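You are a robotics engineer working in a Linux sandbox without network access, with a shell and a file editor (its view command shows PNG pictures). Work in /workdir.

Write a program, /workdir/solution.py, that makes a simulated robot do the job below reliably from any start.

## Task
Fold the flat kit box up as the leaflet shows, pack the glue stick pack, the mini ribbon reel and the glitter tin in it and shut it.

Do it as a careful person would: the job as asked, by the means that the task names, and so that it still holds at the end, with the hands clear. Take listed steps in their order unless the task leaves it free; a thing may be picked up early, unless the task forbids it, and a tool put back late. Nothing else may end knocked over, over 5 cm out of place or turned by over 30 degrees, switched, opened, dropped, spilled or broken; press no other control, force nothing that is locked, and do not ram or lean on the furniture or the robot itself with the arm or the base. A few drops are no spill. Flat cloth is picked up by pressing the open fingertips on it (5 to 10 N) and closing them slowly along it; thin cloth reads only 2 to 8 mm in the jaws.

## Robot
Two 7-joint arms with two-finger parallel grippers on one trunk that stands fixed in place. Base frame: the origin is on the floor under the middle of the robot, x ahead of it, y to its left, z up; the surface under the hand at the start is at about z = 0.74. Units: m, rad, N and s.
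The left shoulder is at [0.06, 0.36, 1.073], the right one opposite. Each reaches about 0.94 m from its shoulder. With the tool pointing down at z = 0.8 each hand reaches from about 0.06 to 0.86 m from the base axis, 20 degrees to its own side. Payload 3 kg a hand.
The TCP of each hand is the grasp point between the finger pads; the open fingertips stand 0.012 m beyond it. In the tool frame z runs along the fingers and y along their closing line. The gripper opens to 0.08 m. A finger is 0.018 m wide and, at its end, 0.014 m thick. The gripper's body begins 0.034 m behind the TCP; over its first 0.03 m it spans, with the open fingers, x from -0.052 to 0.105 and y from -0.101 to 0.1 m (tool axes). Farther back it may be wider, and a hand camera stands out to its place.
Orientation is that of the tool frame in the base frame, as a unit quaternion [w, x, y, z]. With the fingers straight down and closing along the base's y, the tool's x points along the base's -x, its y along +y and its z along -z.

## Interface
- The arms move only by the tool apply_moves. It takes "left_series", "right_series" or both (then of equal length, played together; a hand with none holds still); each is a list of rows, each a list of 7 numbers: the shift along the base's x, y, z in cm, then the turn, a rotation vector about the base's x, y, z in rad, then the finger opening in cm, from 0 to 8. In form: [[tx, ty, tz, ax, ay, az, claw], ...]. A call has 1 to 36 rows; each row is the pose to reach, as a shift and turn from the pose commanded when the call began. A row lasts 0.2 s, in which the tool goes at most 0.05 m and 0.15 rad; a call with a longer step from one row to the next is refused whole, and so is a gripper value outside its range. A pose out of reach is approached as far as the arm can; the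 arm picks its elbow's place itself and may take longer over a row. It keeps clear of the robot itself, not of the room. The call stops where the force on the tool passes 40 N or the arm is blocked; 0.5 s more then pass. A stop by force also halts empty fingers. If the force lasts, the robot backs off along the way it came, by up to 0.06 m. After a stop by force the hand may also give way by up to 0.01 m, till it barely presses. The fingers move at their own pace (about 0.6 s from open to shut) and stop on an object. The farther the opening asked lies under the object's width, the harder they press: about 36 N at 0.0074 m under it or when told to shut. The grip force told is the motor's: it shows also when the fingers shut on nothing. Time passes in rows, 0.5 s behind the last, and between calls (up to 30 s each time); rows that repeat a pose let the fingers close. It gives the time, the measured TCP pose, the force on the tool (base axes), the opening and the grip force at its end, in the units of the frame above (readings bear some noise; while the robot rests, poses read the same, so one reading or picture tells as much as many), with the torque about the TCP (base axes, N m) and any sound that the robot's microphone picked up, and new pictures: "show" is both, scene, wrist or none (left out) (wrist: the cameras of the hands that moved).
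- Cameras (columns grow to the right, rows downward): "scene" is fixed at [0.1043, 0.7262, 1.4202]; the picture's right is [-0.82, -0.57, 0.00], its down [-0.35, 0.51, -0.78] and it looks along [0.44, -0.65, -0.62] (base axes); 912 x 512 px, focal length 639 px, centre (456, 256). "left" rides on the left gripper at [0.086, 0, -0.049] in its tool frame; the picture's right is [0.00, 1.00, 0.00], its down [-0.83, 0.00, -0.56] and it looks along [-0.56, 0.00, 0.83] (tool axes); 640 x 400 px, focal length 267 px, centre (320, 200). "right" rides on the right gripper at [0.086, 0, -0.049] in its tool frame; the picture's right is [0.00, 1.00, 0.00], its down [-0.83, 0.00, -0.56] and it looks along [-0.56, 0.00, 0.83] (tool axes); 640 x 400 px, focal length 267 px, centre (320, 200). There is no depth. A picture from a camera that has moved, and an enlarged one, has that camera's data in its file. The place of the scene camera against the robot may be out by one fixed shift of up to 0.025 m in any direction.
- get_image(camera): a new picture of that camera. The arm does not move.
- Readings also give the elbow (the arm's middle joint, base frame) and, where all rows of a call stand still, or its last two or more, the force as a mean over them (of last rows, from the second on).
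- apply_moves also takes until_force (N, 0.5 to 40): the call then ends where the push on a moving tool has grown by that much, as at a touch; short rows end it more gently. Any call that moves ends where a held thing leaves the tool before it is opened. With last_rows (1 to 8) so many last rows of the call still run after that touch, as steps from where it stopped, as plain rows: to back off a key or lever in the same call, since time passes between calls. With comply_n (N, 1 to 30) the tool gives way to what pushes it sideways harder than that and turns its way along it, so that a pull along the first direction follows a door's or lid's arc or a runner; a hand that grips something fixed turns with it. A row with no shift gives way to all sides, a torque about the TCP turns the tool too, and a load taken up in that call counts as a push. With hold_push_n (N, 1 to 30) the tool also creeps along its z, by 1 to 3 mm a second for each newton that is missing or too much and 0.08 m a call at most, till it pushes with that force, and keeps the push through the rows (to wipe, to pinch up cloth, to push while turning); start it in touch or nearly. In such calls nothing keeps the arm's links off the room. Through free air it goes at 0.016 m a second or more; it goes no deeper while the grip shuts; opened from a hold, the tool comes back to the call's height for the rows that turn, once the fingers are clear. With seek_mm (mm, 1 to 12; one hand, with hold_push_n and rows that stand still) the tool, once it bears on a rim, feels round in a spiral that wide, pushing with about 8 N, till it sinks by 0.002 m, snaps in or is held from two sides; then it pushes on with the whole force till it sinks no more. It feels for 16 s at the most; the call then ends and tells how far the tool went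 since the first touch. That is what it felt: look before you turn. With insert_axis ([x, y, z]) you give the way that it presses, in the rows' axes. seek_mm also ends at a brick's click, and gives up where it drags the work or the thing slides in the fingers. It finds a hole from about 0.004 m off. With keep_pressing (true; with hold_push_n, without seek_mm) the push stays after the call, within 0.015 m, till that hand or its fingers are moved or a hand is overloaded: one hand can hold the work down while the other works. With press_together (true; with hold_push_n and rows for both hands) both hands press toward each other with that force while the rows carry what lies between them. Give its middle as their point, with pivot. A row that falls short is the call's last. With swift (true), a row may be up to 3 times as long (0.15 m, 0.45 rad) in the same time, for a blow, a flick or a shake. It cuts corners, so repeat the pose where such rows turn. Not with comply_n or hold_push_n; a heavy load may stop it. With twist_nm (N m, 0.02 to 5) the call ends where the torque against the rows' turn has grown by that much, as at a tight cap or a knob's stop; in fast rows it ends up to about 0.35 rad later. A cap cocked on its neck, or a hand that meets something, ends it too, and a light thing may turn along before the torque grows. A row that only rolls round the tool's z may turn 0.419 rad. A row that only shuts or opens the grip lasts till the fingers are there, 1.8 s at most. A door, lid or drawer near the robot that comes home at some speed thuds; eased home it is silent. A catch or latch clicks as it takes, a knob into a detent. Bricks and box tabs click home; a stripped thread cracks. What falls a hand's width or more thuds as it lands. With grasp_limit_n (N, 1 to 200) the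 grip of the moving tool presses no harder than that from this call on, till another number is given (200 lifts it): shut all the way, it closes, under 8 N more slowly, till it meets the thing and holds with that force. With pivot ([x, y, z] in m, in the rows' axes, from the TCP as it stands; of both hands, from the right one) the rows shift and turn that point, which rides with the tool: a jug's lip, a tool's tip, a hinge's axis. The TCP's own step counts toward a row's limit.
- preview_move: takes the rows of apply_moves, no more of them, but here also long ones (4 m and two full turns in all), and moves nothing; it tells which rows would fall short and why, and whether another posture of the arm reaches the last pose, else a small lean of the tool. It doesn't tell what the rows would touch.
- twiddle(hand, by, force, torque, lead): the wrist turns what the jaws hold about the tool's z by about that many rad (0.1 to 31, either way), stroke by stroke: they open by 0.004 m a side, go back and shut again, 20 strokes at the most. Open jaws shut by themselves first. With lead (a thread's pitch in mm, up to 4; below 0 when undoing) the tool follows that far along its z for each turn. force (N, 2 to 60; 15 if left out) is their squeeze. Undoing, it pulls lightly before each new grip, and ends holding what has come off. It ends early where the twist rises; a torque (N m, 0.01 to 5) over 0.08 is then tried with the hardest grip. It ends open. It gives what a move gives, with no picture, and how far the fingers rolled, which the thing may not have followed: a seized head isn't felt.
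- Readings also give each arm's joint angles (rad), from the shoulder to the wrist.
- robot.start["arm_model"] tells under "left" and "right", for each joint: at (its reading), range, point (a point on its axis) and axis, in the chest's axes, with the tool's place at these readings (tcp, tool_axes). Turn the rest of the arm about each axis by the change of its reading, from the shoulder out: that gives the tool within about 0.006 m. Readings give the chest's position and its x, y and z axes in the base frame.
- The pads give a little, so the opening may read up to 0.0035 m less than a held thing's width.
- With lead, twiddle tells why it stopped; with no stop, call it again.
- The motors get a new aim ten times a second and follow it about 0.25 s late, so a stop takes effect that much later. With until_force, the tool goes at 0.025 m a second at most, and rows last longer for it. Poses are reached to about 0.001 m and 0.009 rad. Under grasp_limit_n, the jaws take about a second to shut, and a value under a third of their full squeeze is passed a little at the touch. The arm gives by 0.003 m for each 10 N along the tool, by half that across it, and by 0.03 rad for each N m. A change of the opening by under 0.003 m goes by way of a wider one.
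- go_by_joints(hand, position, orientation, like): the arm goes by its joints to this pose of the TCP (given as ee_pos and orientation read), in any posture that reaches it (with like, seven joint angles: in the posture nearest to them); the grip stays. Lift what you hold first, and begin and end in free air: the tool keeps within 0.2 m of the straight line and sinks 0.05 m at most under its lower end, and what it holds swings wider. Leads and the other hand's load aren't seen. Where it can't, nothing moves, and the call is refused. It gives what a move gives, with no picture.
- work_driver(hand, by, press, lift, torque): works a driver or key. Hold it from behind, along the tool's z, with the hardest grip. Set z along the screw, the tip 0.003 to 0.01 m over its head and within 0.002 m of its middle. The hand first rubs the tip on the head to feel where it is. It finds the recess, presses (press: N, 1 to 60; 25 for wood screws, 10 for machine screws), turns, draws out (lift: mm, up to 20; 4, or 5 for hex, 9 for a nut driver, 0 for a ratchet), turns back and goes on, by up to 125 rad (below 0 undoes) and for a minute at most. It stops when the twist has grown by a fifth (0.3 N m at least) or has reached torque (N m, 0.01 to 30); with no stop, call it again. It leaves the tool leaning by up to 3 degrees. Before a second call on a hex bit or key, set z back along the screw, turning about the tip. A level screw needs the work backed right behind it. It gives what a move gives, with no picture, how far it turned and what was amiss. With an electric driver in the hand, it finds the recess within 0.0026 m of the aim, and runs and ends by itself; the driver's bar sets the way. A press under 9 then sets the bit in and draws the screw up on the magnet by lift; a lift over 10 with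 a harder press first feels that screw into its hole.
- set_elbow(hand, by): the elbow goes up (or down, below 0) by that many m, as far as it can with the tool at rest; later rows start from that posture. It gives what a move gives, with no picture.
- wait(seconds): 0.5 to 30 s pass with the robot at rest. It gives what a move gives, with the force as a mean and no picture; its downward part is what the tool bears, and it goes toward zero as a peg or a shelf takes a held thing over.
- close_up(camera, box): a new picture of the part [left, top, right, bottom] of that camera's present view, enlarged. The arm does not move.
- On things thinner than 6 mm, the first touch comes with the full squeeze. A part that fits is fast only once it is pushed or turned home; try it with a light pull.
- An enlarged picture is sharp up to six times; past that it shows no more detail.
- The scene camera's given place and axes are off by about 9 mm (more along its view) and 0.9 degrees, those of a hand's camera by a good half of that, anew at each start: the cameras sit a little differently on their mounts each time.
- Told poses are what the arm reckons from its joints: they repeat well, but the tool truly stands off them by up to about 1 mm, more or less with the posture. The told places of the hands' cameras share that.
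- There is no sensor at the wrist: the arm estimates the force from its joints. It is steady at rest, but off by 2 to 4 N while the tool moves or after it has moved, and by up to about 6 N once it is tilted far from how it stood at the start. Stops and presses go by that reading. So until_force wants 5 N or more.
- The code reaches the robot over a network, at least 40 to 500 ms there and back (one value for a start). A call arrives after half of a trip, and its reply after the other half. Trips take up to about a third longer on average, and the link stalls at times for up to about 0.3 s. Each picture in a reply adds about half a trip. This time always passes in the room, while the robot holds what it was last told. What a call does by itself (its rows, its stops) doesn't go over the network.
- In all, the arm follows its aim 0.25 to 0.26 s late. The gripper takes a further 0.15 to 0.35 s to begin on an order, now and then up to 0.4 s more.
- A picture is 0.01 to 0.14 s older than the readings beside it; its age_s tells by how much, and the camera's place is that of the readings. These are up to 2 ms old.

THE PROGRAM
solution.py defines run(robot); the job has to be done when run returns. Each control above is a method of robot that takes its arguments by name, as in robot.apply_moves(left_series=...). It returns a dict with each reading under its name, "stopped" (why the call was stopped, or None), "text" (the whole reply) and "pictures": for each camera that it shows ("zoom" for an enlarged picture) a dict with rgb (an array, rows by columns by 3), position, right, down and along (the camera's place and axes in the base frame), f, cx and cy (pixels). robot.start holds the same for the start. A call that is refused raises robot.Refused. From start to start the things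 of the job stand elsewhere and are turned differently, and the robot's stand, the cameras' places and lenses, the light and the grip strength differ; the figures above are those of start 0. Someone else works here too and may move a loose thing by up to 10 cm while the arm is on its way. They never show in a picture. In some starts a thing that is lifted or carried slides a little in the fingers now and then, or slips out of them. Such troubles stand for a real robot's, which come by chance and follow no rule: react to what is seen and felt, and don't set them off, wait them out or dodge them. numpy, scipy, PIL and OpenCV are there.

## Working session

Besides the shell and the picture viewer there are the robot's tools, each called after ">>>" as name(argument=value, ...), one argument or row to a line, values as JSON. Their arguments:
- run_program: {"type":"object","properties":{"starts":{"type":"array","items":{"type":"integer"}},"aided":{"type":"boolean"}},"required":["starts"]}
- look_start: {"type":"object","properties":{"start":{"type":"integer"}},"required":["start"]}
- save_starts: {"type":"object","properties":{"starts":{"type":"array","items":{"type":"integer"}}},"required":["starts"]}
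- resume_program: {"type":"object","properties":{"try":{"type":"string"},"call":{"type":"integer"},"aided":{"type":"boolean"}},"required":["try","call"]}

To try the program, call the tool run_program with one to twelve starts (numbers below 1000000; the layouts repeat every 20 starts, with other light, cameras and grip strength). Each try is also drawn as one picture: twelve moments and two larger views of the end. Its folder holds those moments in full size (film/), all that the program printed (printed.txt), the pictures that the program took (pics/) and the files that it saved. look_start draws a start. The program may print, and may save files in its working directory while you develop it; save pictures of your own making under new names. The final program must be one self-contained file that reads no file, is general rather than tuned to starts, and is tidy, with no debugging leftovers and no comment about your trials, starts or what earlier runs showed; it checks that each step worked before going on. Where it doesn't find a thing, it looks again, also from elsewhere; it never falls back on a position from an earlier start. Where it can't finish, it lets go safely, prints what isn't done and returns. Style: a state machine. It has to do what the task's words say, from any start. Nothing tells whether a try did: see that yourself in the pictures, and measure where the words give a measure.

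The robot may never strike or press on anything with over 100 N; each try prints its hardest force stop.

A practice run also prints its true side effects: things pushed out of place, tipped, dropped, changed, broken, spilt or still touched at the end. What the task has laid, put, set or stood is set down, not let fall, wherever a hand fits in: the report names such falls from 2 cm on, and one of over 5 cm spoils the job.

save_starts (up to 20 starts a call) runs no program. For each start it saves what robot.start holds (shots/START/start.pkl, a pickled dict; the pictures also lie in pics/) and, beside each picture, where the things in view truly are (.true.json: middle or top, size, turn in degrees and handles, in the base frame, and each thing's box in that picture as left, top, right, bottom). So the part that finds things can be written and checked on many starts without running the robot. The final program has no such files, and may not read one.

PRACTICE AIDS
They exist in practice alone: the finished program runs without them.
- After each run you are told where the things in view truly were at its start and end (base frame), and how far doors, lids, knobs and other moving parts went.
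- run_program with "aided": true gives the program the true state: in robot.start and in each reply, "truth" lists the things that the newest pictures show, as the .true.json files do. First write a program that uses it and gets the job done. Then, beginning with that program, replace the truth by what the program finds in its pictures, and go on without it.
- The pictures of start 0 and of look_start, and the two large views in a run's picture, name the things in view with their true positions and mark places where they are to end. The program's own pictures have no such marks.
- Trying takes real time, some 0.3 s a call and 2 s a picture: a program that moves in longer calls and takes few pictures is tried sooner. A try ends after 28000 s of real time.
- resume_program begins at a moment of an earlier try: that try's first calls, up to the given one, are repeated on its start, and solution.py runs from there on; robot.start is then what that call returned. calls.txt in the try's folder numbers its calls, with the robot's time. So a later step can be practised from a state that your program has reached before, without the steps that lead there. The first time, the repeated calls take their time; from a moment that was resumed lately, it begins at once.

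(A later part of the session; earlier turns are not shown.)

>>> resume_program(
  try="046_start1",
  call=236,
  aided=true,
)

```text
start 1: the program ran to its end; ended at 350 s after 22 calls; force stops 0; side effects: none; picture: runs/047_start1/film.png
truly, at the start (base frame, m): flat kit box middle [0.463, 0.198, 0.741], turned -1.0 degrees; glue stick pack middle [0.617, -0.156, 0.752], turned 163.0 degrees; flat kit box inside top [0.463, 0.2, 0.743], turned -1.0 degrees; mini ribbon reel middle [0.581, -0.303, 0.753], turned 174.0 degrees; glitter tin middle [0.567, -0.217, 0.753], turned 149.0 degrees; box leaflet middle [0.797, 0.219, 0.873], turned -96.0 degrees; order tray middle [0.59, -0.226, 0.746], turned 159.0 degrees; flat kit box right side middle [0.572, 0.197, 0.741], turned to 0.0 degrees (shut 90.0, open 0.0); flat kit box right back ear middle [0.572, 0.301, 0.741], turned to 0.0 degrees (shut 90.0, open 0.0); flat kit box right front ear middle [0.57, 0.091, 0.741], turned to -0.0 degrees (shut 90.0, open 0.0); flat kit box back wall middle [0.464, 0.303, 0.741], turned to -0.0 degrees (shut 90.0, open 0.0); flat kit box front wall middle [0.461, 0.094, 0.741], turned to -0.0 degrees (shut 90.0, open 0.0); flat kit box right lid wing middle [0.564, 0.404, 0.741], turned to 0.0 degrees (shut 90.0, open 0.0); flat kit box wall top middle [0.461, 0.068, 0.741], turned to -0.0 degrees (shut 90.0, open 0.0); flat kit box inner wall middle [0.461, 0.043, 0.741], turned to -0.0 degrees (shut 90.0, open 0.0); purple t-shirt middle [0.832, -0.255, 0.776], its own corners (two of the hem, then the upper outer ends) [[0.832, -0.175, 0.742], [0.843, -0.248, 0.742], [0.74, -0.302, 0.741], [0.915, -0.2, 0.741]], the middle of its top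 edge [0.819, -0.337, 0.745], 19% lying open
truly, at the end (base frame, m): flat kit box middle [0.427, 0.2, 0.741], turned 0.0 degrees; glue stick pack middle [0.617, -0.156, 0.752], turned 163.0 degrees; flat kit box inside top [0.427, 0.201, 0.743], turned 0.0 degrees; mini ribbon reel middle [0.581, -0.303, 0.753], turned 174.0 degrees; glitter tin middle [0.567, -0.217, 0.753], turned 149.0 degrees; flat kit box wall top middle [0.427, 0.121, 0.786], turned to 93.4 degrees (shut 90.0, open 0.0); flat kit box front wall middle [0.427, 0.118, 0.764], turned to 89.4 degrees (shut 90.0, open 0.0); flat kit box inner wall middle [0.427, 0.125, 0.764], turned to 85.7 degrees (shut 90.0, open 0.0); flat kit box left front ear middle [0.37, 0.121, 0.764], turned to 89.6 degrees (shut 90.0, open 0.0); flat kit box right front ear middle [0.485, 0.122, 0.764], turned to 89.6 degrees (shut 90.0, open 0.0); flat kit box right back ear middle [0.487, 0.278, 0.764], turned to 90.9 degrees (shut 90.0, open 0.0); flat kit box left back ear middle [0.365, 0.278, 0.764], turned to 87.7 degrees (shut 90.0, open 0.0); flat kit box back wall middle [0.426, 0.304, 0.742], turned to 0.1 degrees (shut 90.0, open 0.0); flat kit box left side middle [0.34, 0.199, 0.764], turned to 90.9 degrees (shut 90.0, open 0.0); flat kit box right side middle [0.513, 0.2, 0.764], turned to 90.9 degrees (shut 90.0, open 0.0); flat kit box lid middle [0.425, 0.403, 0.742], turned to -0.1 degrees (shut 90.0, open 0.0)
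truly, parts that move: flat kit box right side turns from 90 (shut) to 0 (open) degrees: 0 at the start, 0 to 91.5 on the way, 90.9 at the end; flat kit box right back ear turns from 90 (shut) to 0 (open) degrees: 0 at the start, 0 to 95.1 on the way, 90.9 at the end; flat kit box right front ear turns from 90 (shut) to 0 (open) degrees: -0 at the start, -0 to 95.3 on the way, 89.6 at the end; flat kit box back wall turns from 90 (shut) to 0 (open) degrees: -0 at the start, -0 to 0.4 on the way, 0.1 at the end; flat kit box front wall turns from 90 (shut) to 0 (open) degrees: -0 at the start, -0 to 90.8 on the way, 89.4 at the end; flat kit box right lid wing turns from 90 (shut) to 0 (open) degrees: 0 at the start, 0 to 0.1 on the way, 0.1 at the end; flat kit box wall top turns from 90 (shut) to 0 (open) degrees: -0 at the start, -0 to 93.6 on the way, 93.4 at the end; flat kit box inner wall turns from 90 (shut) to 0 (open) degrees: -0 at the start, -0 to 111.4 on the way, 85.7 at the end
```

```bash
cd /workdir; dev/lg 300
```

```text
touch r [-0.1 -75.5 50.8] F [-0.8 -1.1 1.4] w 0.0 30.6
NOTE ['heard: click, click']
p r [-0.2 -74.2 49.8] F [-3.2 -1.7 10.8] w 0.0 30.8 heard: click, click ## 7 t0 L=92 R=91 lb=88 F=90 T=80 I=99
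['heard: click, click']
p r [-0.2 -74. 49.6] F [-4.5 -3.2 19.4] w 0.0 30.6 ## 9 t0 L=92 R=91 lb=88 F=91 T=80 I=99
[]
p r [-0. -73.8 48.8] F [-5.1 -3.5 24.1] w 0.0 30.5 ## 11 t0 L=92 R=91 lb=88 F=91 T=88 I=91
[]
p r [-0.1 -73.6 48.3] F [-6.6 -5.2 29.9] w 0.0 30.5 ## 13 t0 L=92 R=91 lb=88 F=91 T=94 I=86
[] ## 15 up t0 L=92 R=92 lb=88 F=89 T=94 I=86 ## 18 up t0 L=91 R=91 lb=88 F=89 T=93 I=86 ## 20 end t0 L=91 R=91 lb=88 F=89 T=93 I=86 ## 21 end t0 L=91 R=91 lb=88 F=89 T=93 I=86 ## 22 end t0 L=91 R=91 lb=88 F=89 T=93 I=86
258 349.6 s close_up
```

```bash
cd /workdir; ls; ls dev; cat dev/mk; cat dev/lg; cat dev/lib0.py; cat dev/lib1.py
```

```text
__pycache__
dev
pics
runs
shots
solution.py
start0
kin.py
last
layout.py
lg
lib0.py
lib1.py
lib2.py
mk
ortho.py
ov.py
p1.py
p10.py
p11.py
p12.py
p13.py
p14.py
p15.py
p16.py
p17.py
p18.py
p19.py
p2.py
p3.py
p4.py
p5.py
p6.py
p7.py
p8.py
p9.py
#!/bin/sh
cd /workdir; cat dev/lib0.py dev/lib1.py dev/lib2.py dev/kin.py "$@" > solution.py; python3 -m py_compile solution.py
#!/bin/bash
cd /workdir; cut -c1-${1:-190} $(dev/last)log.txt | grep -v '^fly' | sed -E 's/ (lf|rf|lb|rb|F|T|I|B|Lid|lw|rw|fl)=-?[01]\b//g; s/ (lf|rf|lb|rb)=(89|9[0-3])\b//g; s/ e \[0. 0. 0.\]//; s/\[ +/[/g; s/ +/ /g' | grep -v "^ *$" | awk '/^##/{printf " %s",$0;next}{printf "\n%s",$0}END{print ""}'; tail -1 $(dev/last)calls.txt; tail -5 $(dev/last)printed.txt | cut -c1-250
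import numpy as np, pickle, cv2
from PIL import Image
from scipy.spatial.transform import Rotation as Rot
np.set_printoptions(precision=4,suppress=True,linewidth=200)
def unit(v):
    v=np.asarray(v,float); return v/np.linalg.norm(v)
def quatR(q): return Rot.from_quat([q[1],q[2],q[3],q[0]]).as_matrix()
def rot(axis,deg): return Rot.from_rotvec(unit(axis)*np.radians(deg)).as_matrix()
DOWN=np.diag([-1.,1,-1])
def frame(z,y):
    z=unit(z); y=np.asarray(y,float); y=unit(y-z*(y@z)); return np.column_stack([np.cross(y,z),y,z])
STRICT=True
class Abort(Exception): pass
CALL=[0]
class Count:
    def __init__(s,r): s._r=r
    def __getattr__(s,n):
        v=getattr(s._r,n)
        if n in('start','Refused'): return v
        def f(*a,**k):
            CALL[0]+=1; return v(*a,**k)
        return f
def run(robot):
    try: main(Count(robot))
    except Abort: print('ABORT')
class Rig:
    def __init__(s,robot):
        s.r=robot; s.last=robot.start; s.cmd={}
        for h in('left','right'):
            s.sync(h); s.cmd[h][2]=s.last[h+'_gripper_width']*(s.last[h+'_grip_force']<5)
    def pose(s,h): return np.array(s.last[h+'_ee_pos']),quatR(s.last[h+'_orientation'])
    def sync(s,h):
        p,R=s.pose(h); w=s.cmd[h][2] if h in s.cmd else .08
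        s.cmd[h]=[p,R,w]
    def F(s,h): return np.array(s.last[h+'_contact_force'])
    def play(s,paths,step=.04,turn=.12,**kw):
        """paths: hand -> list of (p,R,w)"""
        n=max(len(v) for v in paths.values())
        cur={h:list(s.cmd[h]) for h in paths}; seq={h:[] for h in paths}
        for i in range(n):
            tg={}; k=1
            for h,v in paths.items():
                t=v[min(i,len(v)-1)]; t=[cur[h][j] if j>=len(t) or t[j] is None else t[j] for j in range(3)]
                t[0]=np.asarray(t[0],float)
                rv=Rot.from_matrix(t[1]@cur[h][1].T).as_rotvec(); tg[h]=(t,rv)
                k=max(k,int(np.ceil(np.linalg.norm(t[0]-cur[h][0])/step-1e-6)),int(np.ceil(np.linalg.norm(rv)/turn-1e-6)))
            for h,(t,rv) in tg.items():
                for j in range(1,k+1):
                    a=j/k; seq[h].append((cur[h][0]+a*(t[0]-cur[h][0]),Rot.from_rotvec(a*rv).as_matrix()@cur[h][1],cur[h][2]+a*(t[2]-cur[h][2])))
                cur[h]=t
        N=len(next(iter(seq.values())))
        i=0
        while i<N:
            m=min(36,N-i)
            for h in seq:
                for j in range(m):
                    if np.linalg.norm(Rot.from_matrix(seq[h][i+j][1]@s.cmd[h][1].T).as_rotvec())>2.9: m=j;break
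            a={}
            for h in seq:
                p0,R0,_=s.cmd[h]
                a[h+'_series']=[[*map(float,(p-p0)*100),*map(float,Rot.from_matrix(R@R0.T).as_rotvec()),float(min(8,max(0,w*100)))] for p,R,w in seq[h][i:i+m]]
            k2=dict(kw)
            if i+m<N: k2.pop('show',None)
            s.last=s.r.apply_moves(**a,**k2)
            for h in seq: s.cmd[h]=list(seq[h][i+m-1])
            notes=[l for l in s.last['text'].split('\n') if not l.startswith(('time','left_','right_','chest','left joints allow','right joints allow','stops so far'))]
            s.notes=notes
            if notes and 'changed by as much' not in notes[0]: print('NOTE',[n[:220] for n in notes])
            short=any('short' in n for n in notes)
            if s.last['stopped'] or short or 'hold_push_n' in kw or 'comply_n' in kw:
                for h in seq: s.sync(h)
                if short and STRICT: raise Abort()
                if s.last['stopped'] or short: break
            i+=m
        return s.last
    def go(s,h,p=None,R=None,w=None,**kw): return s.play({h:[(p,R,w)]},**kw)
    def show(s,tag=''):
        o=tag
        for h in('left','right'):
            p,R=s.pose(h)
            o+=f" | {h[0]} p{p} e{np.round((p-s.cmd[h][0])*1000,1)} F{s.F(h)} w{s.last[h+'_gripper_width']}"
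        print(o)
    def joints(s):
        print([s.last[h+'_joint angles'] for h in('left','right')])
    def pic(s,cam,name=None,box=None):
        r=s.r.get_image(camera=cam) if box is None else s.r.close_up(camera=cam,box=box)
        p=r['pictures']['zoom' if box is not None else cam]
        if name: pickle.dump(p,open(name+'.pkl','wb')); Image.fromarray(p['rgb']).save(name+'.png')
        s.truth=r.get('truth')
        return p
CAM=np.array([.086,0,-.049]); CALONG=unit([-.56,0,.83])
def cam_pose(pos,along,right):
    along=unit(along); right=np.asarray(right,float); right=unit(right-along*(right@along)); down=np.cross(along,right)
    T=np.column_stack([[0,1,0],np.cross(CALONG,[0,1,0]),CALONG])
    R=np.column_stack([right,down,along])@T.T
    return np.asarray(pos)-R@CAM,R
TZ=.74
PIV={'left side':(-86.5,0),'right side':(86.5,0),'front wall':(0,-81.5),'back wall':(0,81.5)}
def tmap(tr): return {t['name'].replace('flat kit box','').strip():t for t in tr}
class Box:
    def __init__(s,tr): s.update(tr)
    def update(s,tr):
        T=tmap(tr)
        if '' not in T: print('box not seen'); return
        c=np.array(T['']['centre']); yaw=np.radians(T['']['yaw'])
        A=[(0,0)];Bp=[c[:2]]
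        for n,q in PIV.items():
            if n in T: A.append(q); Bp.append(T[n]['pivot'][:2])
        for n,q in {'lid':(0,126.5),'lid flap':(0,279),'wall top':(0,-126.5),'inner wall':(0,-133.5)}.items():
            par={'lid':['back wall'],'lid flap':['back wall','lid'],'wall top':['front wall'],'inner wall':['front wall','wall top']}[n]
            if n in T and all(k in T and abs(T[k]['now'])<1 for k in par): A.append(q); Bp.append(T[n]['pivot'][:2])
        A=np.array(A)/1000;Bp=np.array(Bp)
        if len(A)>2:
            a=A-A.mean(0);b=Bp-Bp.mean(0); y2=np.arctan2((a[:,0]*b[:,1]-a[:,1]*b[:,0]).sum(),(a*b).sum())
            yaw=np.clip(y2,yaw-.0087,yaw+.0087)
        s.yaw=yaw; s.R=rot([0,0,1],np.degrees(yaw)); s.c=np.r_[Bp.mean(0)-s.R[:2,:2]@A.mean(0),TZ]
    def P(s,x,y,z): return s.c+s.R@np.array([x,y,z])/1000
    def inv(s,p): return s.R.T@(np.asarray(p)-s.c)*1000
    def pose(s,pt,Rb,tip=(0,0,12),w=None):
        R=s.R@Rb; return (s.P(*pt)-R@np.array(tip)/1000,R,None if w is None else w/1000)
SH={'left side':'L','right side':'R','left front ear':'lf','right front ear':'rf','left back ear':'lb','right back ear':'rb','front wall':'F','wall top':'T','inner wall':'I','back wall':'B','lid':'Lid','left lid wing':'lw','right lid wing':'rw','lid flap':'fl'}
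def state(g,tag='',cams=('scene',),name=None):
    T={}
    for c in cams:
        g.pic(c,name); T.update(tmap(g.truth))
    g.T=T
    b=T.get('',{})
    print('##',CALL[0],tag,'t%s'%b.get('tilt'),' '.join(f"{v}={T[k]['now']:.0f}" for k,v in SH.items() if k in T))
    return T
def Rx(d): return rot([1,0,0],d)
def Ry(d): return rot([0,1,0],d)
def Rz(d): return rot([0,0,1],d)
def cs(d): return np.cos(np.radians(d)),np.sin(np.radians(d))
_log=open('log.txt','a')
NC=[0]
def print(*a):
    _log.write(' '.join(str(x) for x in a)+'\n'); _log.flush()
def tipb(g,b,h,tip=(0,0,12)):
    p,R=g.pose(h); return b.inv(p+R@np.array(tip)/1000)
def sh(g,b,h,tag='',tip=(0,0,12)):
    p,R=g.pose(h); print(tag,h[0],np.round(tipb(g,b,h,tip),1),'e',np.round(b.R.T@(p-g.cmd[h][0])*1000,1),'F',np.round(b.R.T@g.F(h),1),'w',round(g.last[h+'_gripper_width']*1000,1),g.last[h+'_grip_force'], *[l for l in g.last['text'].split('\n') if 'sound' in l or 'hear' in l])
def touch(g,b,h,depth=.015,f=6):
    g.go(h,g.cmd[h][0]-[0,0,depth],until_force=f)
def hold(g,b,h,pt,Rb,press=.003,tip=(0,0,12),w=0):
    x,y,z=pt
    g.play({h:[b.pose((x,y,z+15),Rb,tip,w)]}); touch(g,b,h,.025)
    g.go(h,g.cmd[h][0]-[0,0,press]); sh(g,b,h,'hold',tip)
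def proj(pic,P):
    d=np.asarray(P,float)-pic['position']; z=d@pic['along']
    return np.stack([pic['cx']+pic['f']*(d@pic['right'])/z,pic['cy']+pic['f']*(d@pic['down'])/z],-1)
_sheet=[]
def look(g,cam,P,half,tag='',flip=False):
    if cam=='scene': pic=g.pic('scene')
    else:
        p,R=g.pose(cam); pic=dict(position=p+R@CAM,along=R@CALONG,right=R[:,1],down=R@np.cross(CALONG,[0,1,0]),f=267,cx=320,cy=200)
    u=proj(pic,P); k=half*pic['f']/np.linalg.norm(P-pic['position'])
    W,H=2*pic['cx'],2*pic['cy']
    bx=[max(0,u[0]-k),max(0,u[1]-k*H/W),min(W,u[0]+k),min(H,u[1]+k*H/W)]
    im=g.pic(cam,None,[int(v) for v in bx])['rgb']
    im=cv2.resize(im[::-1,::-1].copy() if flip else im,(512,int(512*H/W) if cam=='scene' else 320),interpolation=cv2.INTER_AREA)
    im=np.vstack([im,np.zeros((320-im.shape[0],512,3),np.uint8)]); cv2.putText(im,str(tag),(5,20),0,.6,(255,255,0),2)
    _sheet.append(im); L=_sheet+[im*0]*(-len(_sheet)%3)
    Image.fromarray(np.vstack([np.hstack(L[i:i+3]) for i in range(0,len(L),3)])).save('sheet.png')
    T=tmap(g.truth); g.T=T; b=T.get('',{})
    print('##',CALL[0],tag,'t%s'%b.get('tilt'),' '.join(f"{v}={T[k]['now']:.0f}" for k,v in SH.items() if k in T))
def hold(g,b,h,pt,Rb,f=20,tip=(0,0,12),w=0,n=6):
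    x,y,z=pt
    g.play({h:[b.pose((x,y,z+10),Rb,tip,w)]}); touch(g,b,h,.025)
    g.play({h:[(None,)]*n},hold_push_n=f,keep_pressing=True,insert_axis=[0,0,-1]); sh(g,b,h,'hold',tip)
```

```bash
cd /workdir; cat dev/lib2.py
```

```text
Z=np.array([0,0,1.]); X=np.array([1.,0,0]); Y=np.array([0,1.,0])
def tip_to(d,a): return rot(np.cross(Z,d),a)
def tool(cam,lean=0,toward=None,tilt=0):
    cam=np.asarray(cam,float); R=tip_to(cam,lean)@np.column_stack([cam,np.cross(-Z,cam),-Z])
    return R if toward is None else tip_to(toward,tilt)@R
def touch(g,b,h,depth=.015,f=6,d=(0,0,-1)):
    g.play({h:[(g.cmd[h][0]+b.R@np.array(d)*depth,)]},step=.002,until_force=f)
    return g.last['stopped'] is not None
def st(g,tag,cams=('scene',)):
    return state(g,tag,cams)
def getbox(g,cams=('left','right','scene')):
    T=[]
    for c in cams: g.pic(c); T+=g.truth
    return Box(T)
class Panel:
    def __init__(s,o,u,L): s.o=np.array([*o,1.5]); s.u=np.array([*u,0.]); s.L=L
    def at(s,a,r,along=(0,0,0)):
        c,sn=cs(a); return s.o+np.asarray(along,float)+r*(c*s.u+sn*Z)
NEAR=Panel((-86.5,0),(-1,0),45); FAR=Panel((86.5,0),(1,0),45)
def pry(g,b,h,pn,along,name,cam_out=True,N=15,w=40,top=40,sw=10):
    R=tool(pn.u,0) if cam_out else tool(-pn.u,0); tip=(-9 if cam_out else 9,0,12); L=pn.L
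    o=pn.o*[1,1,0]+along; u=b.R@pn.u
    P=lambda r,z: b.pose(o+r*pn.u+z*Z,R,tip,w)
    fly(g,h,P(L+7,110),sw)
    for k in range(4):
        g.play({h:[P(L+7,5)]}); touch(g,b,h,.010)
        touch(g,b,h,.024,6,-pn.u); sh(g,b,h,'edge',tip)
        p0=g.cmd[h][0].copy()
        rows=[(p0,)]*8+[(p0+L/1000*((cs(a)[0]-1)*u+cs(a)[1]*Z),) for a in np.arange(3,top+1,3.5)]
        g.play({h:rows},hold_push_n=N,insert_axis=list(-u)); sh(g,b,h,'s1',tip); ok=g.F(h)@u>6
        if g.last['stopped']: raise Abort()
        p=g.cmd[h][0]; g.play({h:[(p+Z*(0 if ok else .005),),(P(L+12,30)[0],),(None,)]}); g.sync(h); T=st(g,'rel1',(h,))
        if ok: return
    raise Abort()
def lift(g,b,h,pn,along,cam,lean,name,top=95):
    R=tool(cam,lean,pn.u,2.7); sg=np.sign(R[:,1]@pn.u); tip=(8.5,40*sg,12); L=pn.L
    o=pn.o*[1,1,0]+along
    P=lambda r,z,w=80: b.pose(o+r*pn.u+z*Z,R,tip,w)
    z0=4
    up(g,h,.08); fly(g,h,P(L+8,110)); g.play({h:[P(L+8,z0)]})
    A=(15,20,30,40,50,60,70,80,88,top)
    g.play({h:[P(L-4,z0)]+[P(L*cs(a)[0]+1.5*cs(a)[1]-np.interp(a,(15,30,50,70),(7,6,4,2)),max(z0,L*cs(a)[1]-5)) for a in A]},step=.008); sh(g,b,h,'s2',tip); st(g,'s2',(h,))
def pinch_pose(b,pn,a,r,along,cam,lean,w=None):
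    return b.pose(pn.at(a,r,along),tool(cam,lean,pn.u,90-a),(8.5,0,12),w)
def hold(g,b,h,pt,Rb,f=20,tip=(8.5,0,12),w=0,n=6):
    x,y,z=pt
    fly(g,h,b.pose((x,y,z+110),Rb,tip,w)); g.play({h:[b.pose((x,y,z+5),Rb,tip,w)]}); touch(g,b,h,.012)
    g.play({h:[(None,)]*n},hold_push_n=f,keep_pressing=True,insert_axis=[0,0,-1]); sh(g,b,h,'hold',tip)
def up(g,h,d=.06,w=None): g.play({h:[(g.cmd[h][0]+[0,0,d],None,w)]})
def take(g,b,h,pn,along,cam,lean,r=28):
    R=tool(cam,lean); sg=np.sign(R[:,1]@pn.u)
    g.play({h:[b.pose(pn.at(90,r,along),R,(8.5,40*sg,12),80),b.pose(pn.at(90,r,along),R,(8.5,10*sg,12),20),pinch_pose(b,pn,90,r,along,cam,lean,0),(None,),(None,)]},step=.01); sh(g,b,h,'pinch')
    if g.last[h+'_gripper_width']<.001: raise Abort()
def ear(g,b,h,s,e,a,lean=20,wend=14,z=20):
    R=tool(e*Y,lean); sg=-np.sign(R[0,1]*s); w=62
    tip=(0,sg*(w/2+7),12)
    H=np.array([s*(86.5+28*cs(a)[0]),e*(78.5-4),z])
    def C(f,r=35,d=12):
        c,sn=cs(f); return H+np.array([-s*(r*sn-d*c),e*(r*c+d*sn),0])
    p0=C(-18)
    fly(g,h,b.pose(p0+[0,0,100],R,tip,w))
    g.play({h:[b.pose(p0,R,tip,w)]})
    g.play({h:[b.pose(C(f),R,tip,w) for f in range(0,141,20)]},step=.014)
    q=np.array([s*(88-wend/2),e*(78.5-35),z])
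    g.play({h:[b.pose(q,R,(0,0,12),wend),(None,),(None,)]},step=.004); st(g,'sq',(h,))
    g.play({h:[(None,None,.05),(None,),(g.cmd[h][0]+[0,0,.09],)]}); st(g,'rest',(h,))
FRONT=Panel((0,-81.5),(0,-1),95.5)
def release(g,b,h,pn,along,cam,lean,a=78):
    g.play({h:[pinch_pose(b,pn,a,28,along,cam,lean),(None,None,.04)]}); up(g,h,.09)
def overfold(g,b,h,pn,along,cam,lean,top=152,r=33):
    R=tool(cam,lean,pn.u,2.7); sg=np.sign(R[:,1]@pn.u); tip=(8.5,40*sg,12)
    def P(a,r):
        c,s=cs(a); return b.pose(pn.at(a,r,along)+1.5*(s*pn.u-c*Z),R,tip,80)
    g.play({h:[P(a,np.interp(a,(95,120),(38,r))) for a in list(range(100,top,10))+[top]]+[(None,)]},step=.004); sh(g,b,h,'over',tip); st(g,'over',(h,))
    g.play({h:[P(a,r) for a in (135,120,105,90,75)]},step=.008); st(g,'rest',(h,))
def front1(g,b,h='right',w=30):
    pn=FRONT; tip=(-9,0,12); L=pn.L; u=b.R@pn.u; o=pn.o*[1,1,0]
    P=lambda r,z,lean=0: b.pose(o+r*pn.u+z*Z,tool(pn.u,lean),tip,w)
    fly(g,h,P(L+9,110))
    g.play({h:[P(L+9,5)]}); touch(g,b,h,.010)
    touch(g,b,h,.024,6,-pn.u); sh(g,b,h,'edge',tip)
    p0=g.cmd[h][0].copy()
    H=[0]*6+[1,2,3,4,5,7,9,11,13,15]
    g.play({h:[(p0+(Z*z-u*z*z/130)/1000,) for z in H]},hold_push_n=14,insert_axis=list(-u)); sh(g,b,h,'up',tip); st(g,'',(h,))
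    g.play({h:[P(r,z) for r,z in ((88,21),(83,27),(77,32),(72,36))]},step=.003); sh(g,b,h,'p',tip); st(g,'',(h,))
    g.play({h:[P(L+4,35),P(L+9,5)]}); g.sync(h); st(g,'rest',(h,))
    g.play({h:[P(*a) for a in ((L+5,3,0),(89,7,0),(80,18,4),(71,27,10))]+[P(75*cs(a)[0],75*cs(a)[1],min(22,a/2)) for a in range(30,111,10)]},step=.006); sh(g,b,h,'p',tip); st(g,'',(h,))
    for r,z,l in ((-33,62,28),(-36,54,30),(-37,46,30),(-35,38,30)):
        g.play({h:[P(r,z,l)]},step=.003); sh(g,b,h,'p',tip); st(g,'',(h,))
        if g.last['stopped']: raise Abort()
    g.play({h:[P(-30,70,30),P(-10,120,25)]}); st(g,'rest',(h,'left'))

def ear(g,b,h,s,e,a,lean=20,wend=14,z=20,dbg=False):
    R=tool(e*Y,lean); sg=-np.sign(R[0,1]*s)
    H=np.array([s*(86.5+28*cs(a)[0]),e*(78.5-4),z])
    def C(f,r=35,d=12):
        c,sn=cs(f); return H+np.array([-s*(r*sn-d*c),e*(r*c+d*sn),0])
    def P(f,w): return b.pose(C(f),R,(0,sg*(w/2+7),12),w)
    def Q(f,outer): return P(f,outer-s*C(f)[0]-7)
    p0=P(-18,48)
    fly(g,h,(p0[0]+[0,0,.1],p0[1],p0[2]))
    g.play({h:[p0]})
    path=[P(f,48) for f in (0,20,40,60,80,95)]+[Q(f,o) for f,o in ((105,98),(112,90),(125,90),(140,90))]
    if dbg:
        for q in path: g.play({h:[q]},step=.007); st(g,'',(h,))
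    else: g.play({h:path},step=.007)
    q=np.array([s*(88-wend/2),e*(78.5-35),z])
    g.play({h:[b.pose(q,R,(0,0,12),wend),(None,),(None,)]},step=.004); st(g,'sq',(h,))
    back=[Q(f,o) for f,o in ((140,90),(125,90),(112,90),(95,92))]
    g.play({h:back+[(None,),(back[-1][0]+[0,0,.09],)]},step=.01); st(g,'rest',(h,))
def earhold(g,b,h='left',lean=12):
    R=tool(Y,lean); P=lambda z,w: b.pose((0,78.5,z),R,(0,0,12),w)
    fly(g,h,P(130,80)); g.play({h:[P(62,80)]})
    touch(g,b,h,.014); sh(g,b,h,'eartouch'); z=tipb(g,b,h)[2]; st(g,'',(h,))
    for k in (1,2,3,4):
        g.play({h:[P(z+(43.5-z)*k/4,80-6*k),(None,)]}); sh(g,b,h,'ear'); st(g,'',(h,))
    g.play({h:[(None,)]*5},hold_push_n=14,keep_pressing=True,insert_axis=[0,0,-1]); sh(g,b,h,'hold'); st(g,'',(h,))
def front2(g,b,h='right'):
    def A(r,z,t,w): return b.pose((0,-81.5-r,z),tool(-X,0,-Y,t),(0,w/2+14,12),w)
    def B(y,z,t,w=None):
        w=(y+83.3)/cs(t)[0] if w is None else w
        return b.pose((0,y,z),tool(-X,0,-Y,t),(0,w/2,12),w)
    fly(g,h,A(70,130,20,36))
    g.play({h:[A(62,50,20,36)]})
    for grp in ([A(68*cs(a)[0],68*cs(a)[1],20,36) for a in (50,60,70,80,90,100)],[A(-25,64,20,36)],[A(-36,60,20,36)],[B(-52,52,20,36)],[B(-50,45,20)],[B(-52,35,18)],[B(-56,29,14)],[B(-61,25,9)],[B(-67,22,4)],[B(-73,21,0)],[B(-74,21,0,8),(None,)]):
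        g.play({h:grp},step=.004); sh(g,b,h,'p'); st(g,'',(h,))
        if g.last['stopped']: raise Abort()
    g.play({h:[(None,None,.03),(None,)]}); st(g,'open',(h,)); up(g,h,.08); st(g,'up',(h,))
def earhold(g,b,h='left',lean=12):
    R=tool(Y,lean); P=lambda z,w: b.pose((0,78.5,z),R,(0,0,12),w)
    fly(g,h,P(130,80)); g.play({h:[P(56,80)]})
    touch(g,b,h,.014); sh(g,b,h,'eartouch'); z=tipb(g,b,h)[2]; st(g,'',(h,))
    for k in (0,1,2,3,4):
        g.play({h:[P(z-2+(38.5-z)*k/4,80-5.5*k),(None,)]}); sh(g,b,h,'ear'); st(g,'',(h,))
    g.play({h:[(None,)]*5},hold_push_n=14,keep_pressing=True,insert_axis=[0,0,-1]); sh(g,b,h,'hold'); st(g,'',(h,))
def front2(g,b,h='right'):
    def A(r,z,t,w): return b.pose((0,-81.5-r,z),tool(-X,0,-Y,t),(0,w/2+12,12),w)
    def B(th,d,t,w=None):
        c,s=cs(th-180); y=-75.5+d*c+1.5*s; z=50-d*s+1.5*c
        w=(y+83.3)/cs(t)[0] if w is None else w
        return b.pose((0,y,z),tool(-X,0,-Y,t),(0,w/2,12),w)
    fly(g,h,A(70,130,20,50))
    g.play({h:[A(72,56,20,50)]})
    def go(*grp):
        g.play({h:list(grp)},step=.004); sh(g,b,h,'p'); st(g,'',(h,))
        if g.last['stopped']: raise Abort()
        print(*[n for n in g.last['text'].split('\n') if 'lick' in n])
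    go(*[A(78*cs(a)[0],78*cs(a)[1],20,50) for a in (50,60,70,80,90,100,110)])
    go(A(-44,66,20,50)); go(B(175,39,20)); go(B(200,37,20)); go(B(220,35,15))
    g.play({'left':[(g.cmd['left'][0]+[0,0.02,.06],),b.pose((0,200,150),tool(Y,20))]})
    go(B(235,33.5,10)); go(B(248,32.5,5)); go(B(259,31.5,2)); go(B(270,31,0),(None,)); go(B(270,31,0,6.5),(None,),(None,))
    p=g.cmd[h][0]; go((p-[0,0,.005],),(None,))
    g.play({h:[(None,None,.06),(None,)]}); st(g,'open',(h,)); up(g,h,.08); st(g,'up',(h,))
def earhold(g,b,h='left',lean=22):
    R=tool(Y,lean); P=lambda z,w: b.pose((0,78.5,z),R,(2,0,12),w)
    fly(g,h,P(130,80)); g.play({h:[P(56,80)]})
    touch(g,b,h,.014); sh(g,b,h,'eartouch',(2,0,12)); z=tipb(g,b,h,(2,0,12))[2]
    g.play({h:[q for k in range(5) for q in (P(z-2+(38.5-z)*k/4,80-5.5*k),(None,))]}); sh(g,b,h,'ear',(2,0,12)); st(g,'',(h,))
    g.play({h:[(None,)]*5},hold_push_n=14,keep_pressing=True,insert_axis=[0,0,-1]); sh(g,b,h,'hold',(2,0,12)); st(g,'',(h,))
def front2(g,b,h='right',ln=-18,zh=49):
    def A(r,z,t,w): return b.pose((0,-81.5-r,z),tool(-X,0,-Y,t),(0,w/2+12,12),w)
    def B(th,d,t,w=None,l=0):
        c,s=cs(th-180); y=-75+d*c+1.5*s; z=zh-d*s+1.5*c
        w=(y+83.3)/cs(t)[0] if w is None else w
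        return b.pose((0,-83.3+w*cs(t)[0],z),tool(-X,l,-Y,t),(0,w/2,12),w)
    fly(g,h,A(70,130,20,50))
    g.play({h:[A(72,56,20,50)]})
    def go(*grp,step=.004):
        for k in range(3):
            g.play({h:list(grp)},step=step)
            if 'left the tool' not in str(g.last['stopped']): break
        sh(g,b,h,'p'); st(g,'',(h,))
        if g.last['stopped']: raise Abort()
        print(*[n for n in g.last['text'].split('\n') if 'lick' in n or 'sound' in n])
    go(*[A(78*cs(a)[0],78*cs(a)[1],20,50) for a in (50,60,70,80,90,100,110)],A(-44,66,20,50),B(175,39,20),B(200,37,20))
    go(B(220,35,15)); go(B(235,33.5,10)); go(B(248,32.5,5)); go(B(259,31.5,2)); go(B(270,31,0,7),(None,),(None,))
    go(B(270,31,0,10),(None,),B(270,31,0,10,ln))
    for d in (36,38,40,42,44):
        go(B(270,d,0,10,ln),(None,),step=.002)
        if g.F(h)[2]>26: break
    g.play({h:[B(270,31,0,10,ln),(None,None,.06),(None,)]}); st(g,'open',(h,)); up(g,h,.08); st(g,'up',(h,))
```

```bash
cd /workdir; cat dev/kin.py; for i in 15 16 17 18; do echo "#### p$i"; cat dev/p$i.py; done
```

```text
from scipy.optimize import least_squares
class Kin:
    def __init__(s,start,h):
        m=start['arm_model'][h]; A=np.array(start['chest axes']).T; c=np.array(start['chest position'])
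        s.at=np.array(m['at']); s.lim=np.array(m['range']); s.pt=np.array(m['point'])@A.T+c; s.ax=np.array(m['axis'])@A.T
        s.ax/=np.linalg.norm(s.ax,axis=1)[:,None]
        s.tcp=A@m['tcp']+c; s.R0=A@np.array(m['tool_axes']).T; s.side=1 if h=='left' else -1
    def fk(s,q):
        R=np.eye(3); t=np.zeros(3); pts=[]
        for Ri,p in zip(Rot.from_rotvec(s.ax*(q-s.at)[:,None]).as_matrix(),s.pt):
            pts.append(R@p+t); t=t+R@(p-Ri@p); R=R@Ri
        return R@s.tcp+t,R@s.R0,np.array(pts)
    def swivel(s,pts):
        a=unit(pts[4]-pts[0]); up=unit(np.array([0,0,1.])-a*a[2]); e=pts[3]-pts[0]
        return np.arctan2(s.side*e@np.cross(up,a),e@up)
    def ik(s,p,R,swivel=10):
        d=p-s.pt[0]; az=np.arctan2(d[1],d[0]); yaw=np.arctan2(-R[1,1]*0-R[0,1],R[1,1])
        j7=s.side*(yaw-az); j7=(j7-s.lim[6].mean()+np.pi)%(2*np.pi)-np.pi+s.lim[6].mean()
        q0=np.clip([-s.side*az,.4,0,2.1,0,.7,j7],s.lim[:,0]+.16,s.lim[:,1]-.16)
        def res(q):
            pp,RR,pts=s.fk(q)
            return np.r_[(pp-p)*100,Rot.from_matrix(RR@R.T).as_rotvec()*20,(s.swivel(pts)-np.radians(swivel))*.5,.03*(q-q0)]
        r=least_squares(res,q0,bounds=(s.lim[:,0]+.15,s.lim[:,1]-.15),max_nfev=60)
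        return r.x,np.linalg.norm(r.fun[:6])
def Rquat(R):
    x,y,z,w=Rot.from_matrix(R).as_quat(); return [float(w),float(x),float(y),float(z)]
def fly(g,h,pose,swivel=10):
    p,R,w=pose
    q,e=Kin(START,h).ik(p,R,swivel)
    if e>.1: print('IK err',e)
    try: g.last=g.r.go_by_joints(hand=h,position=[float(v) for v in p],orientation=Rquat(R),like=[float(v) for v in q])
    except g.r.Refused as ex: print('REFUSED',h,str(ex)[:200]); raise Abort()
    g.cmd[h][0]=np.array(p); g.cmd[h][1]=R
    if g.last['stopped']: print('FLY',g.last['stopped']); raise Abort()
    print('fly',h[0],np.round(q,2),'got',np.round(g.last[h+'_joint angles'],2),'e',np.round((g.pose(h)[0]-p)*1000,1))
    if w is not None: g.play({h:[(None,None,w)]})
START=pickle.load(open('/workdir/shots/1/start.pkl','rb'))
#### p15
def main(robot):
    g=Rig(robot); b=Box(robot.start['truth'])
    hold(g,b,'left',(42,20,3),tool(Y,30),20,w=60)
    pry(g,b,'right',NEAR,-35*Y,'left side'); b=getbox(g,('right',))
    al=-30*Y
    lift(g,b,'right',NEAR,al,-Y,20,'left side')
    overfold(g,b,'right',NEAR,al,-Y,20)
    take(g,b,'right',NEAR,al,-Y,20)
    g.play({'left':[(g.cmd['left'][0]+[0,0.02,.04],),b.pose((50,200,150),tool(Y,20))]})
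    b=getbox(g)
    b.c=b.c+[-.03,0,0]
    g.play({'right':[pinch_pose(b,NEAR,90,28,al,-Y,20),(None,)]},step=.02)
    g.play({'right':[pinch_pose(b,NEAR,a,28,al,-Y,20) for a in (90,100,110,118,123)]+[(None,)]}); sh(g,b,'right','over')
    b=getbox(g)
    pry(g,b,'left',FAR,30*Y,'right side',False,N=18); b=getbox(g,('left',))
    lift(g,b,'left',FAR,25*Y,Y,20,'right side')
    g.play({'right':[pinch_pose(b,NEAR,a,28,al,-Y,20) for a in (118,110,100,90)]+[(None,)]})
    overfold(g,b,'left',FAR,25*Y,Y,20); up(g,'left',.09)
    b=getbox(g); st(g,'sides',('left','right','scene'))
    ear(g,b,'left',1,1,85)
    ear(g,b,'left',-1,1,90)
    release(g,b,'right',NEAR,-30*Y,-Y,20,88)
    fly(g,'right',b.pose((0,-120,130),tool(-Y,20)))
    b=getbox(g)
    hold(g,b,'left',(0,28,3),tool(Y,6),20,w=80)
    ear(g,b,'right',1,-1,85)
    ear(g,b,'right',-1,-1,85)
    b=getbox(g); st(g,'ears',('left','right','scene'))
    front1(g,b)
#### p16
def main(robot):
    g=Rig(robot); b=getbox(g); al=-30*Y
    overfold(g,b,'left',FAR,25*Y,Y,20,top=168); up(g,'left',.09)
    b=getbox(g); st(g,'sides',('left','right','scene'))
    g.last=robot.wait(seconds=20); st(g,'waited',('left',))
    ear(g,b,'left',1,1,84,dbg=True)
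    ear(g,b,'left',-1,1,90)
    release(g,b,'right',NEAR,-30*Y,-Y,20,88); st(g,'released',('right',))
    fly(g,'right',b.pose((0,-120,130),tool(-Y,20)))
    b=getbox(g)
    hold(g,b,'left',(0,28,3),tool(Y,4),20,w=80); st(g,'held',('right','left'))
    ear(g,b,'right',1,-1,84)
    ear(g,b,'right',-1,-1,80,dbg=True)
    b=getbox(g); st(g,'ears',('left','right','scene'))
    front1(g,b)
#### p17
def main(robot):
    g=Rig(robot); b=getbox(g); h='right'
    P=lambda r,z,lean=0: b.pose((0,-81.5-r,z),tool(-Y,lean),(-9,0,12),30)
    g.play({h:[P(-10,85,22),P(30,90,22),P(50,130,20)]}); st(g,'rest',(h,'left'))
    up(g,'left',.09); b=getbox(g)
    earhold(g,b)
    b=getbox(g)
    front2(g,b)
    up(g,'left',.09); st(g,'end',('left','right'))
    look(g,'scene',b.P(0,-20,20),.15,'end'); look(g,'right',b.P(0,-70,20),.12,'end')
#### p18
def main(robot):
    g=Rig(robot); b=getbox(g); h='right'; g.cmd['left'][2]=.058
    P=lambda z: b.pose((0,-76,z),tool(-X,0),(0,0,12),0)
    g.play({h:[P(90),(None,),(None,),P(57)]}); touch(g,b,h); sh(g,b,h,'touch')
    for n in (12,18,24,30):
        g.play({h:[(None,)]*5},hold_push_n=n,insert_axis=[0,0,-1],keep_pressing=True); sh(g,b,h,'p'); st(g,'',(h,)); print([l for l in g.last['text'].split('\n') if not l.startswith(('time','left','right','chest'))])
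    up(g,h,.08); st(g,'up',(h,)); up(g,'left',.09); st(g,'up',('left','right'))
    look(g,'scene',b.P(0,-20,20),.15,'end'); look(g,'right',b.P(0,-70,20),.12,'end'); look(g,'left',b.P(0,-70,20),.12,'end')
```

```bash
cd /workdir; cat dev/p19.py; ls runs | tail -3; ls runs/047_start1; cat dev/last; cat dev/ortho.py dev/ov.py; cat dev/layout.py
```

```text
def main(robot):
    g=Rig(robot); b=getbox(g); g.cmd['left'][2]=.058
    front2(g,b)
    look(g,'scene',b.P(0,-20,20),.15,'end'); look(g,'right',b.P(0,-70,20),.12,'end'); look(g,'left',b.P(0,-70,20),.12,'end')
045_start1
046_start1
047_start1
calls.txt
film
film.png
log.txt
pics
printed.txt
sheet.png
solution.py
#!/bin/bash
ls -d /workdir/runs/*/ | sort -V | tail -${1:-1}
import numpy as np, cv2, pickle
def project(pic,P):
    d=np.asarray(P,float)-pic['position']; z=d@pic['along']
    return np.stack([pic['cx']+pic['f']*(d@pic['right'])/z,pic['cy']+pic['f']*(d@pic['down'])/z],-1)
def ortho(pic,c,yaw,xr,yr,res,z):
    a=np.radians(yaw); ex=np.array([np.cos(a),np.sin(a),0]); ey=np.array([-np.sin(a),np.cos(a),0])
    X,Y=np.meshgrid(np.arange(xr[0],xr[1],res),np.arange(yr[0],yr[1],res),indexing='ij')
    P=np.array([c[0],c[1],z])+X[...,None]*ex+Y[...,None]*ey
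    uv=project(pic,P).astype(np.float32)-.5
    return cv2.remap(pic['rgb'],uv[...,0],uv[...,1],cv2.INTER_CUBIC)
import sys,json,glob; sys.path.insert(0,'/workdir/dev')
from ortho import *
from PIL import Image
def load(f):
    d=json.load(open(f.replace('.png','.json'))); d={k:np.array(v) for k,v in d.items()}; d['rgb']=np.array(Image.open(f).convert('RGB')); return d
import json,glob,numpy as np,cv2
def things(s):
    T={}
    for f in glob.glob(f'shots/{s}/pics/*.true.json'):
        for t in json.load(open(f))['things']: T[t['name']]=t
    return T
def R2(d): c,s=np.cos(np.radians(d)),np.sin(np.radians(d)); return np.array([[c,-s],[s,c]])
def rect(t): return np.array(t['centre'][:2])+(np.array([[1,1],[1,-1],[-1,-1],[-1,1]])*np.array(t['size'][:2])/2)@R2(t['yaw']).T
half=[(83,-177),(83,-133),(89,-137),(130,-137),(131,130),(89,130),(120,170),(120,258),(79,279),(68,316)]
OUT=np.array(half+[(-x,y) for x,y in half[::-1]])/1000
if __name__=='__main__':
    tiles=[]
    for s in range(20):
        T=things(s); b=T['flat kit box']; im=np.full((300,400,3),255,np.uint8)
        px=lambda p:np.int32(np.c_[(0.8-p[:,1])*300,(1.1-p[:,0])*300])
        o=np.array(b['centre'][:2])+OUT@R2(b['yaw']).T
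        cv2.polylines(im,[px(o)],True,(150,100,0),1)
        info=''
        for n,t in T.items():
            if n in('box leaflet','order tray','glue stick pack','mini ribbon reel','glitter tin'):
                cv2.polylines(im,[px(rect(t))],True,(0,0,200),1)
            if 'shirt' in n: cv2.polylines(im,[px(np.array(t['corners'])[:,:2])],True,(200,0,200),1)
        if 'box leaflet' in T:
            q=(rect(T['box leaflet'])-b['centre'][:2])@R2(b['yaw']); q=q[np.argsort(q[:,0])[:2]]*1000
            q=q[np.argsort(q[:,1])]
            info=f"leaf gap@0 {np.interp(0,q[:,1],q[:,0])-131:.0f} relyaw {T['box leaflet']['yaw']+90-b['yaw']:.0f} by {q[0,1]:.0f}..{q[1,1]:.0f}"
        if 'order tray' in T:
            q=rect(T['order tray']); P=np.vstack([np.linspace(q[i],q[(i+1)%4],30) for i in range(4)]); P=(P-b['centre'][:2])@R2(b['yaw'])*1000
            m=abs(P[:,0])<130
            if m.any(): info+=f" traygap {-177-P[m,1].max():.0f}"
        print(s,b['centre'][:2],b['yaw'],info)
        cv2.line(im,(0,270),(400,270),(0,0,0)); cv2.line(im,(240,0),(240,300),(200,200,200)); cv2.putText(im,str(s),(5,20),0,.6,(0,0,0),2); tiles.append(im)
    cv2.imwrite('pics/layouts.png',np.vstack([np.hstack(tiles[i:i+5]) for i in range(0,20,5)])[:,:,::-1])
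```

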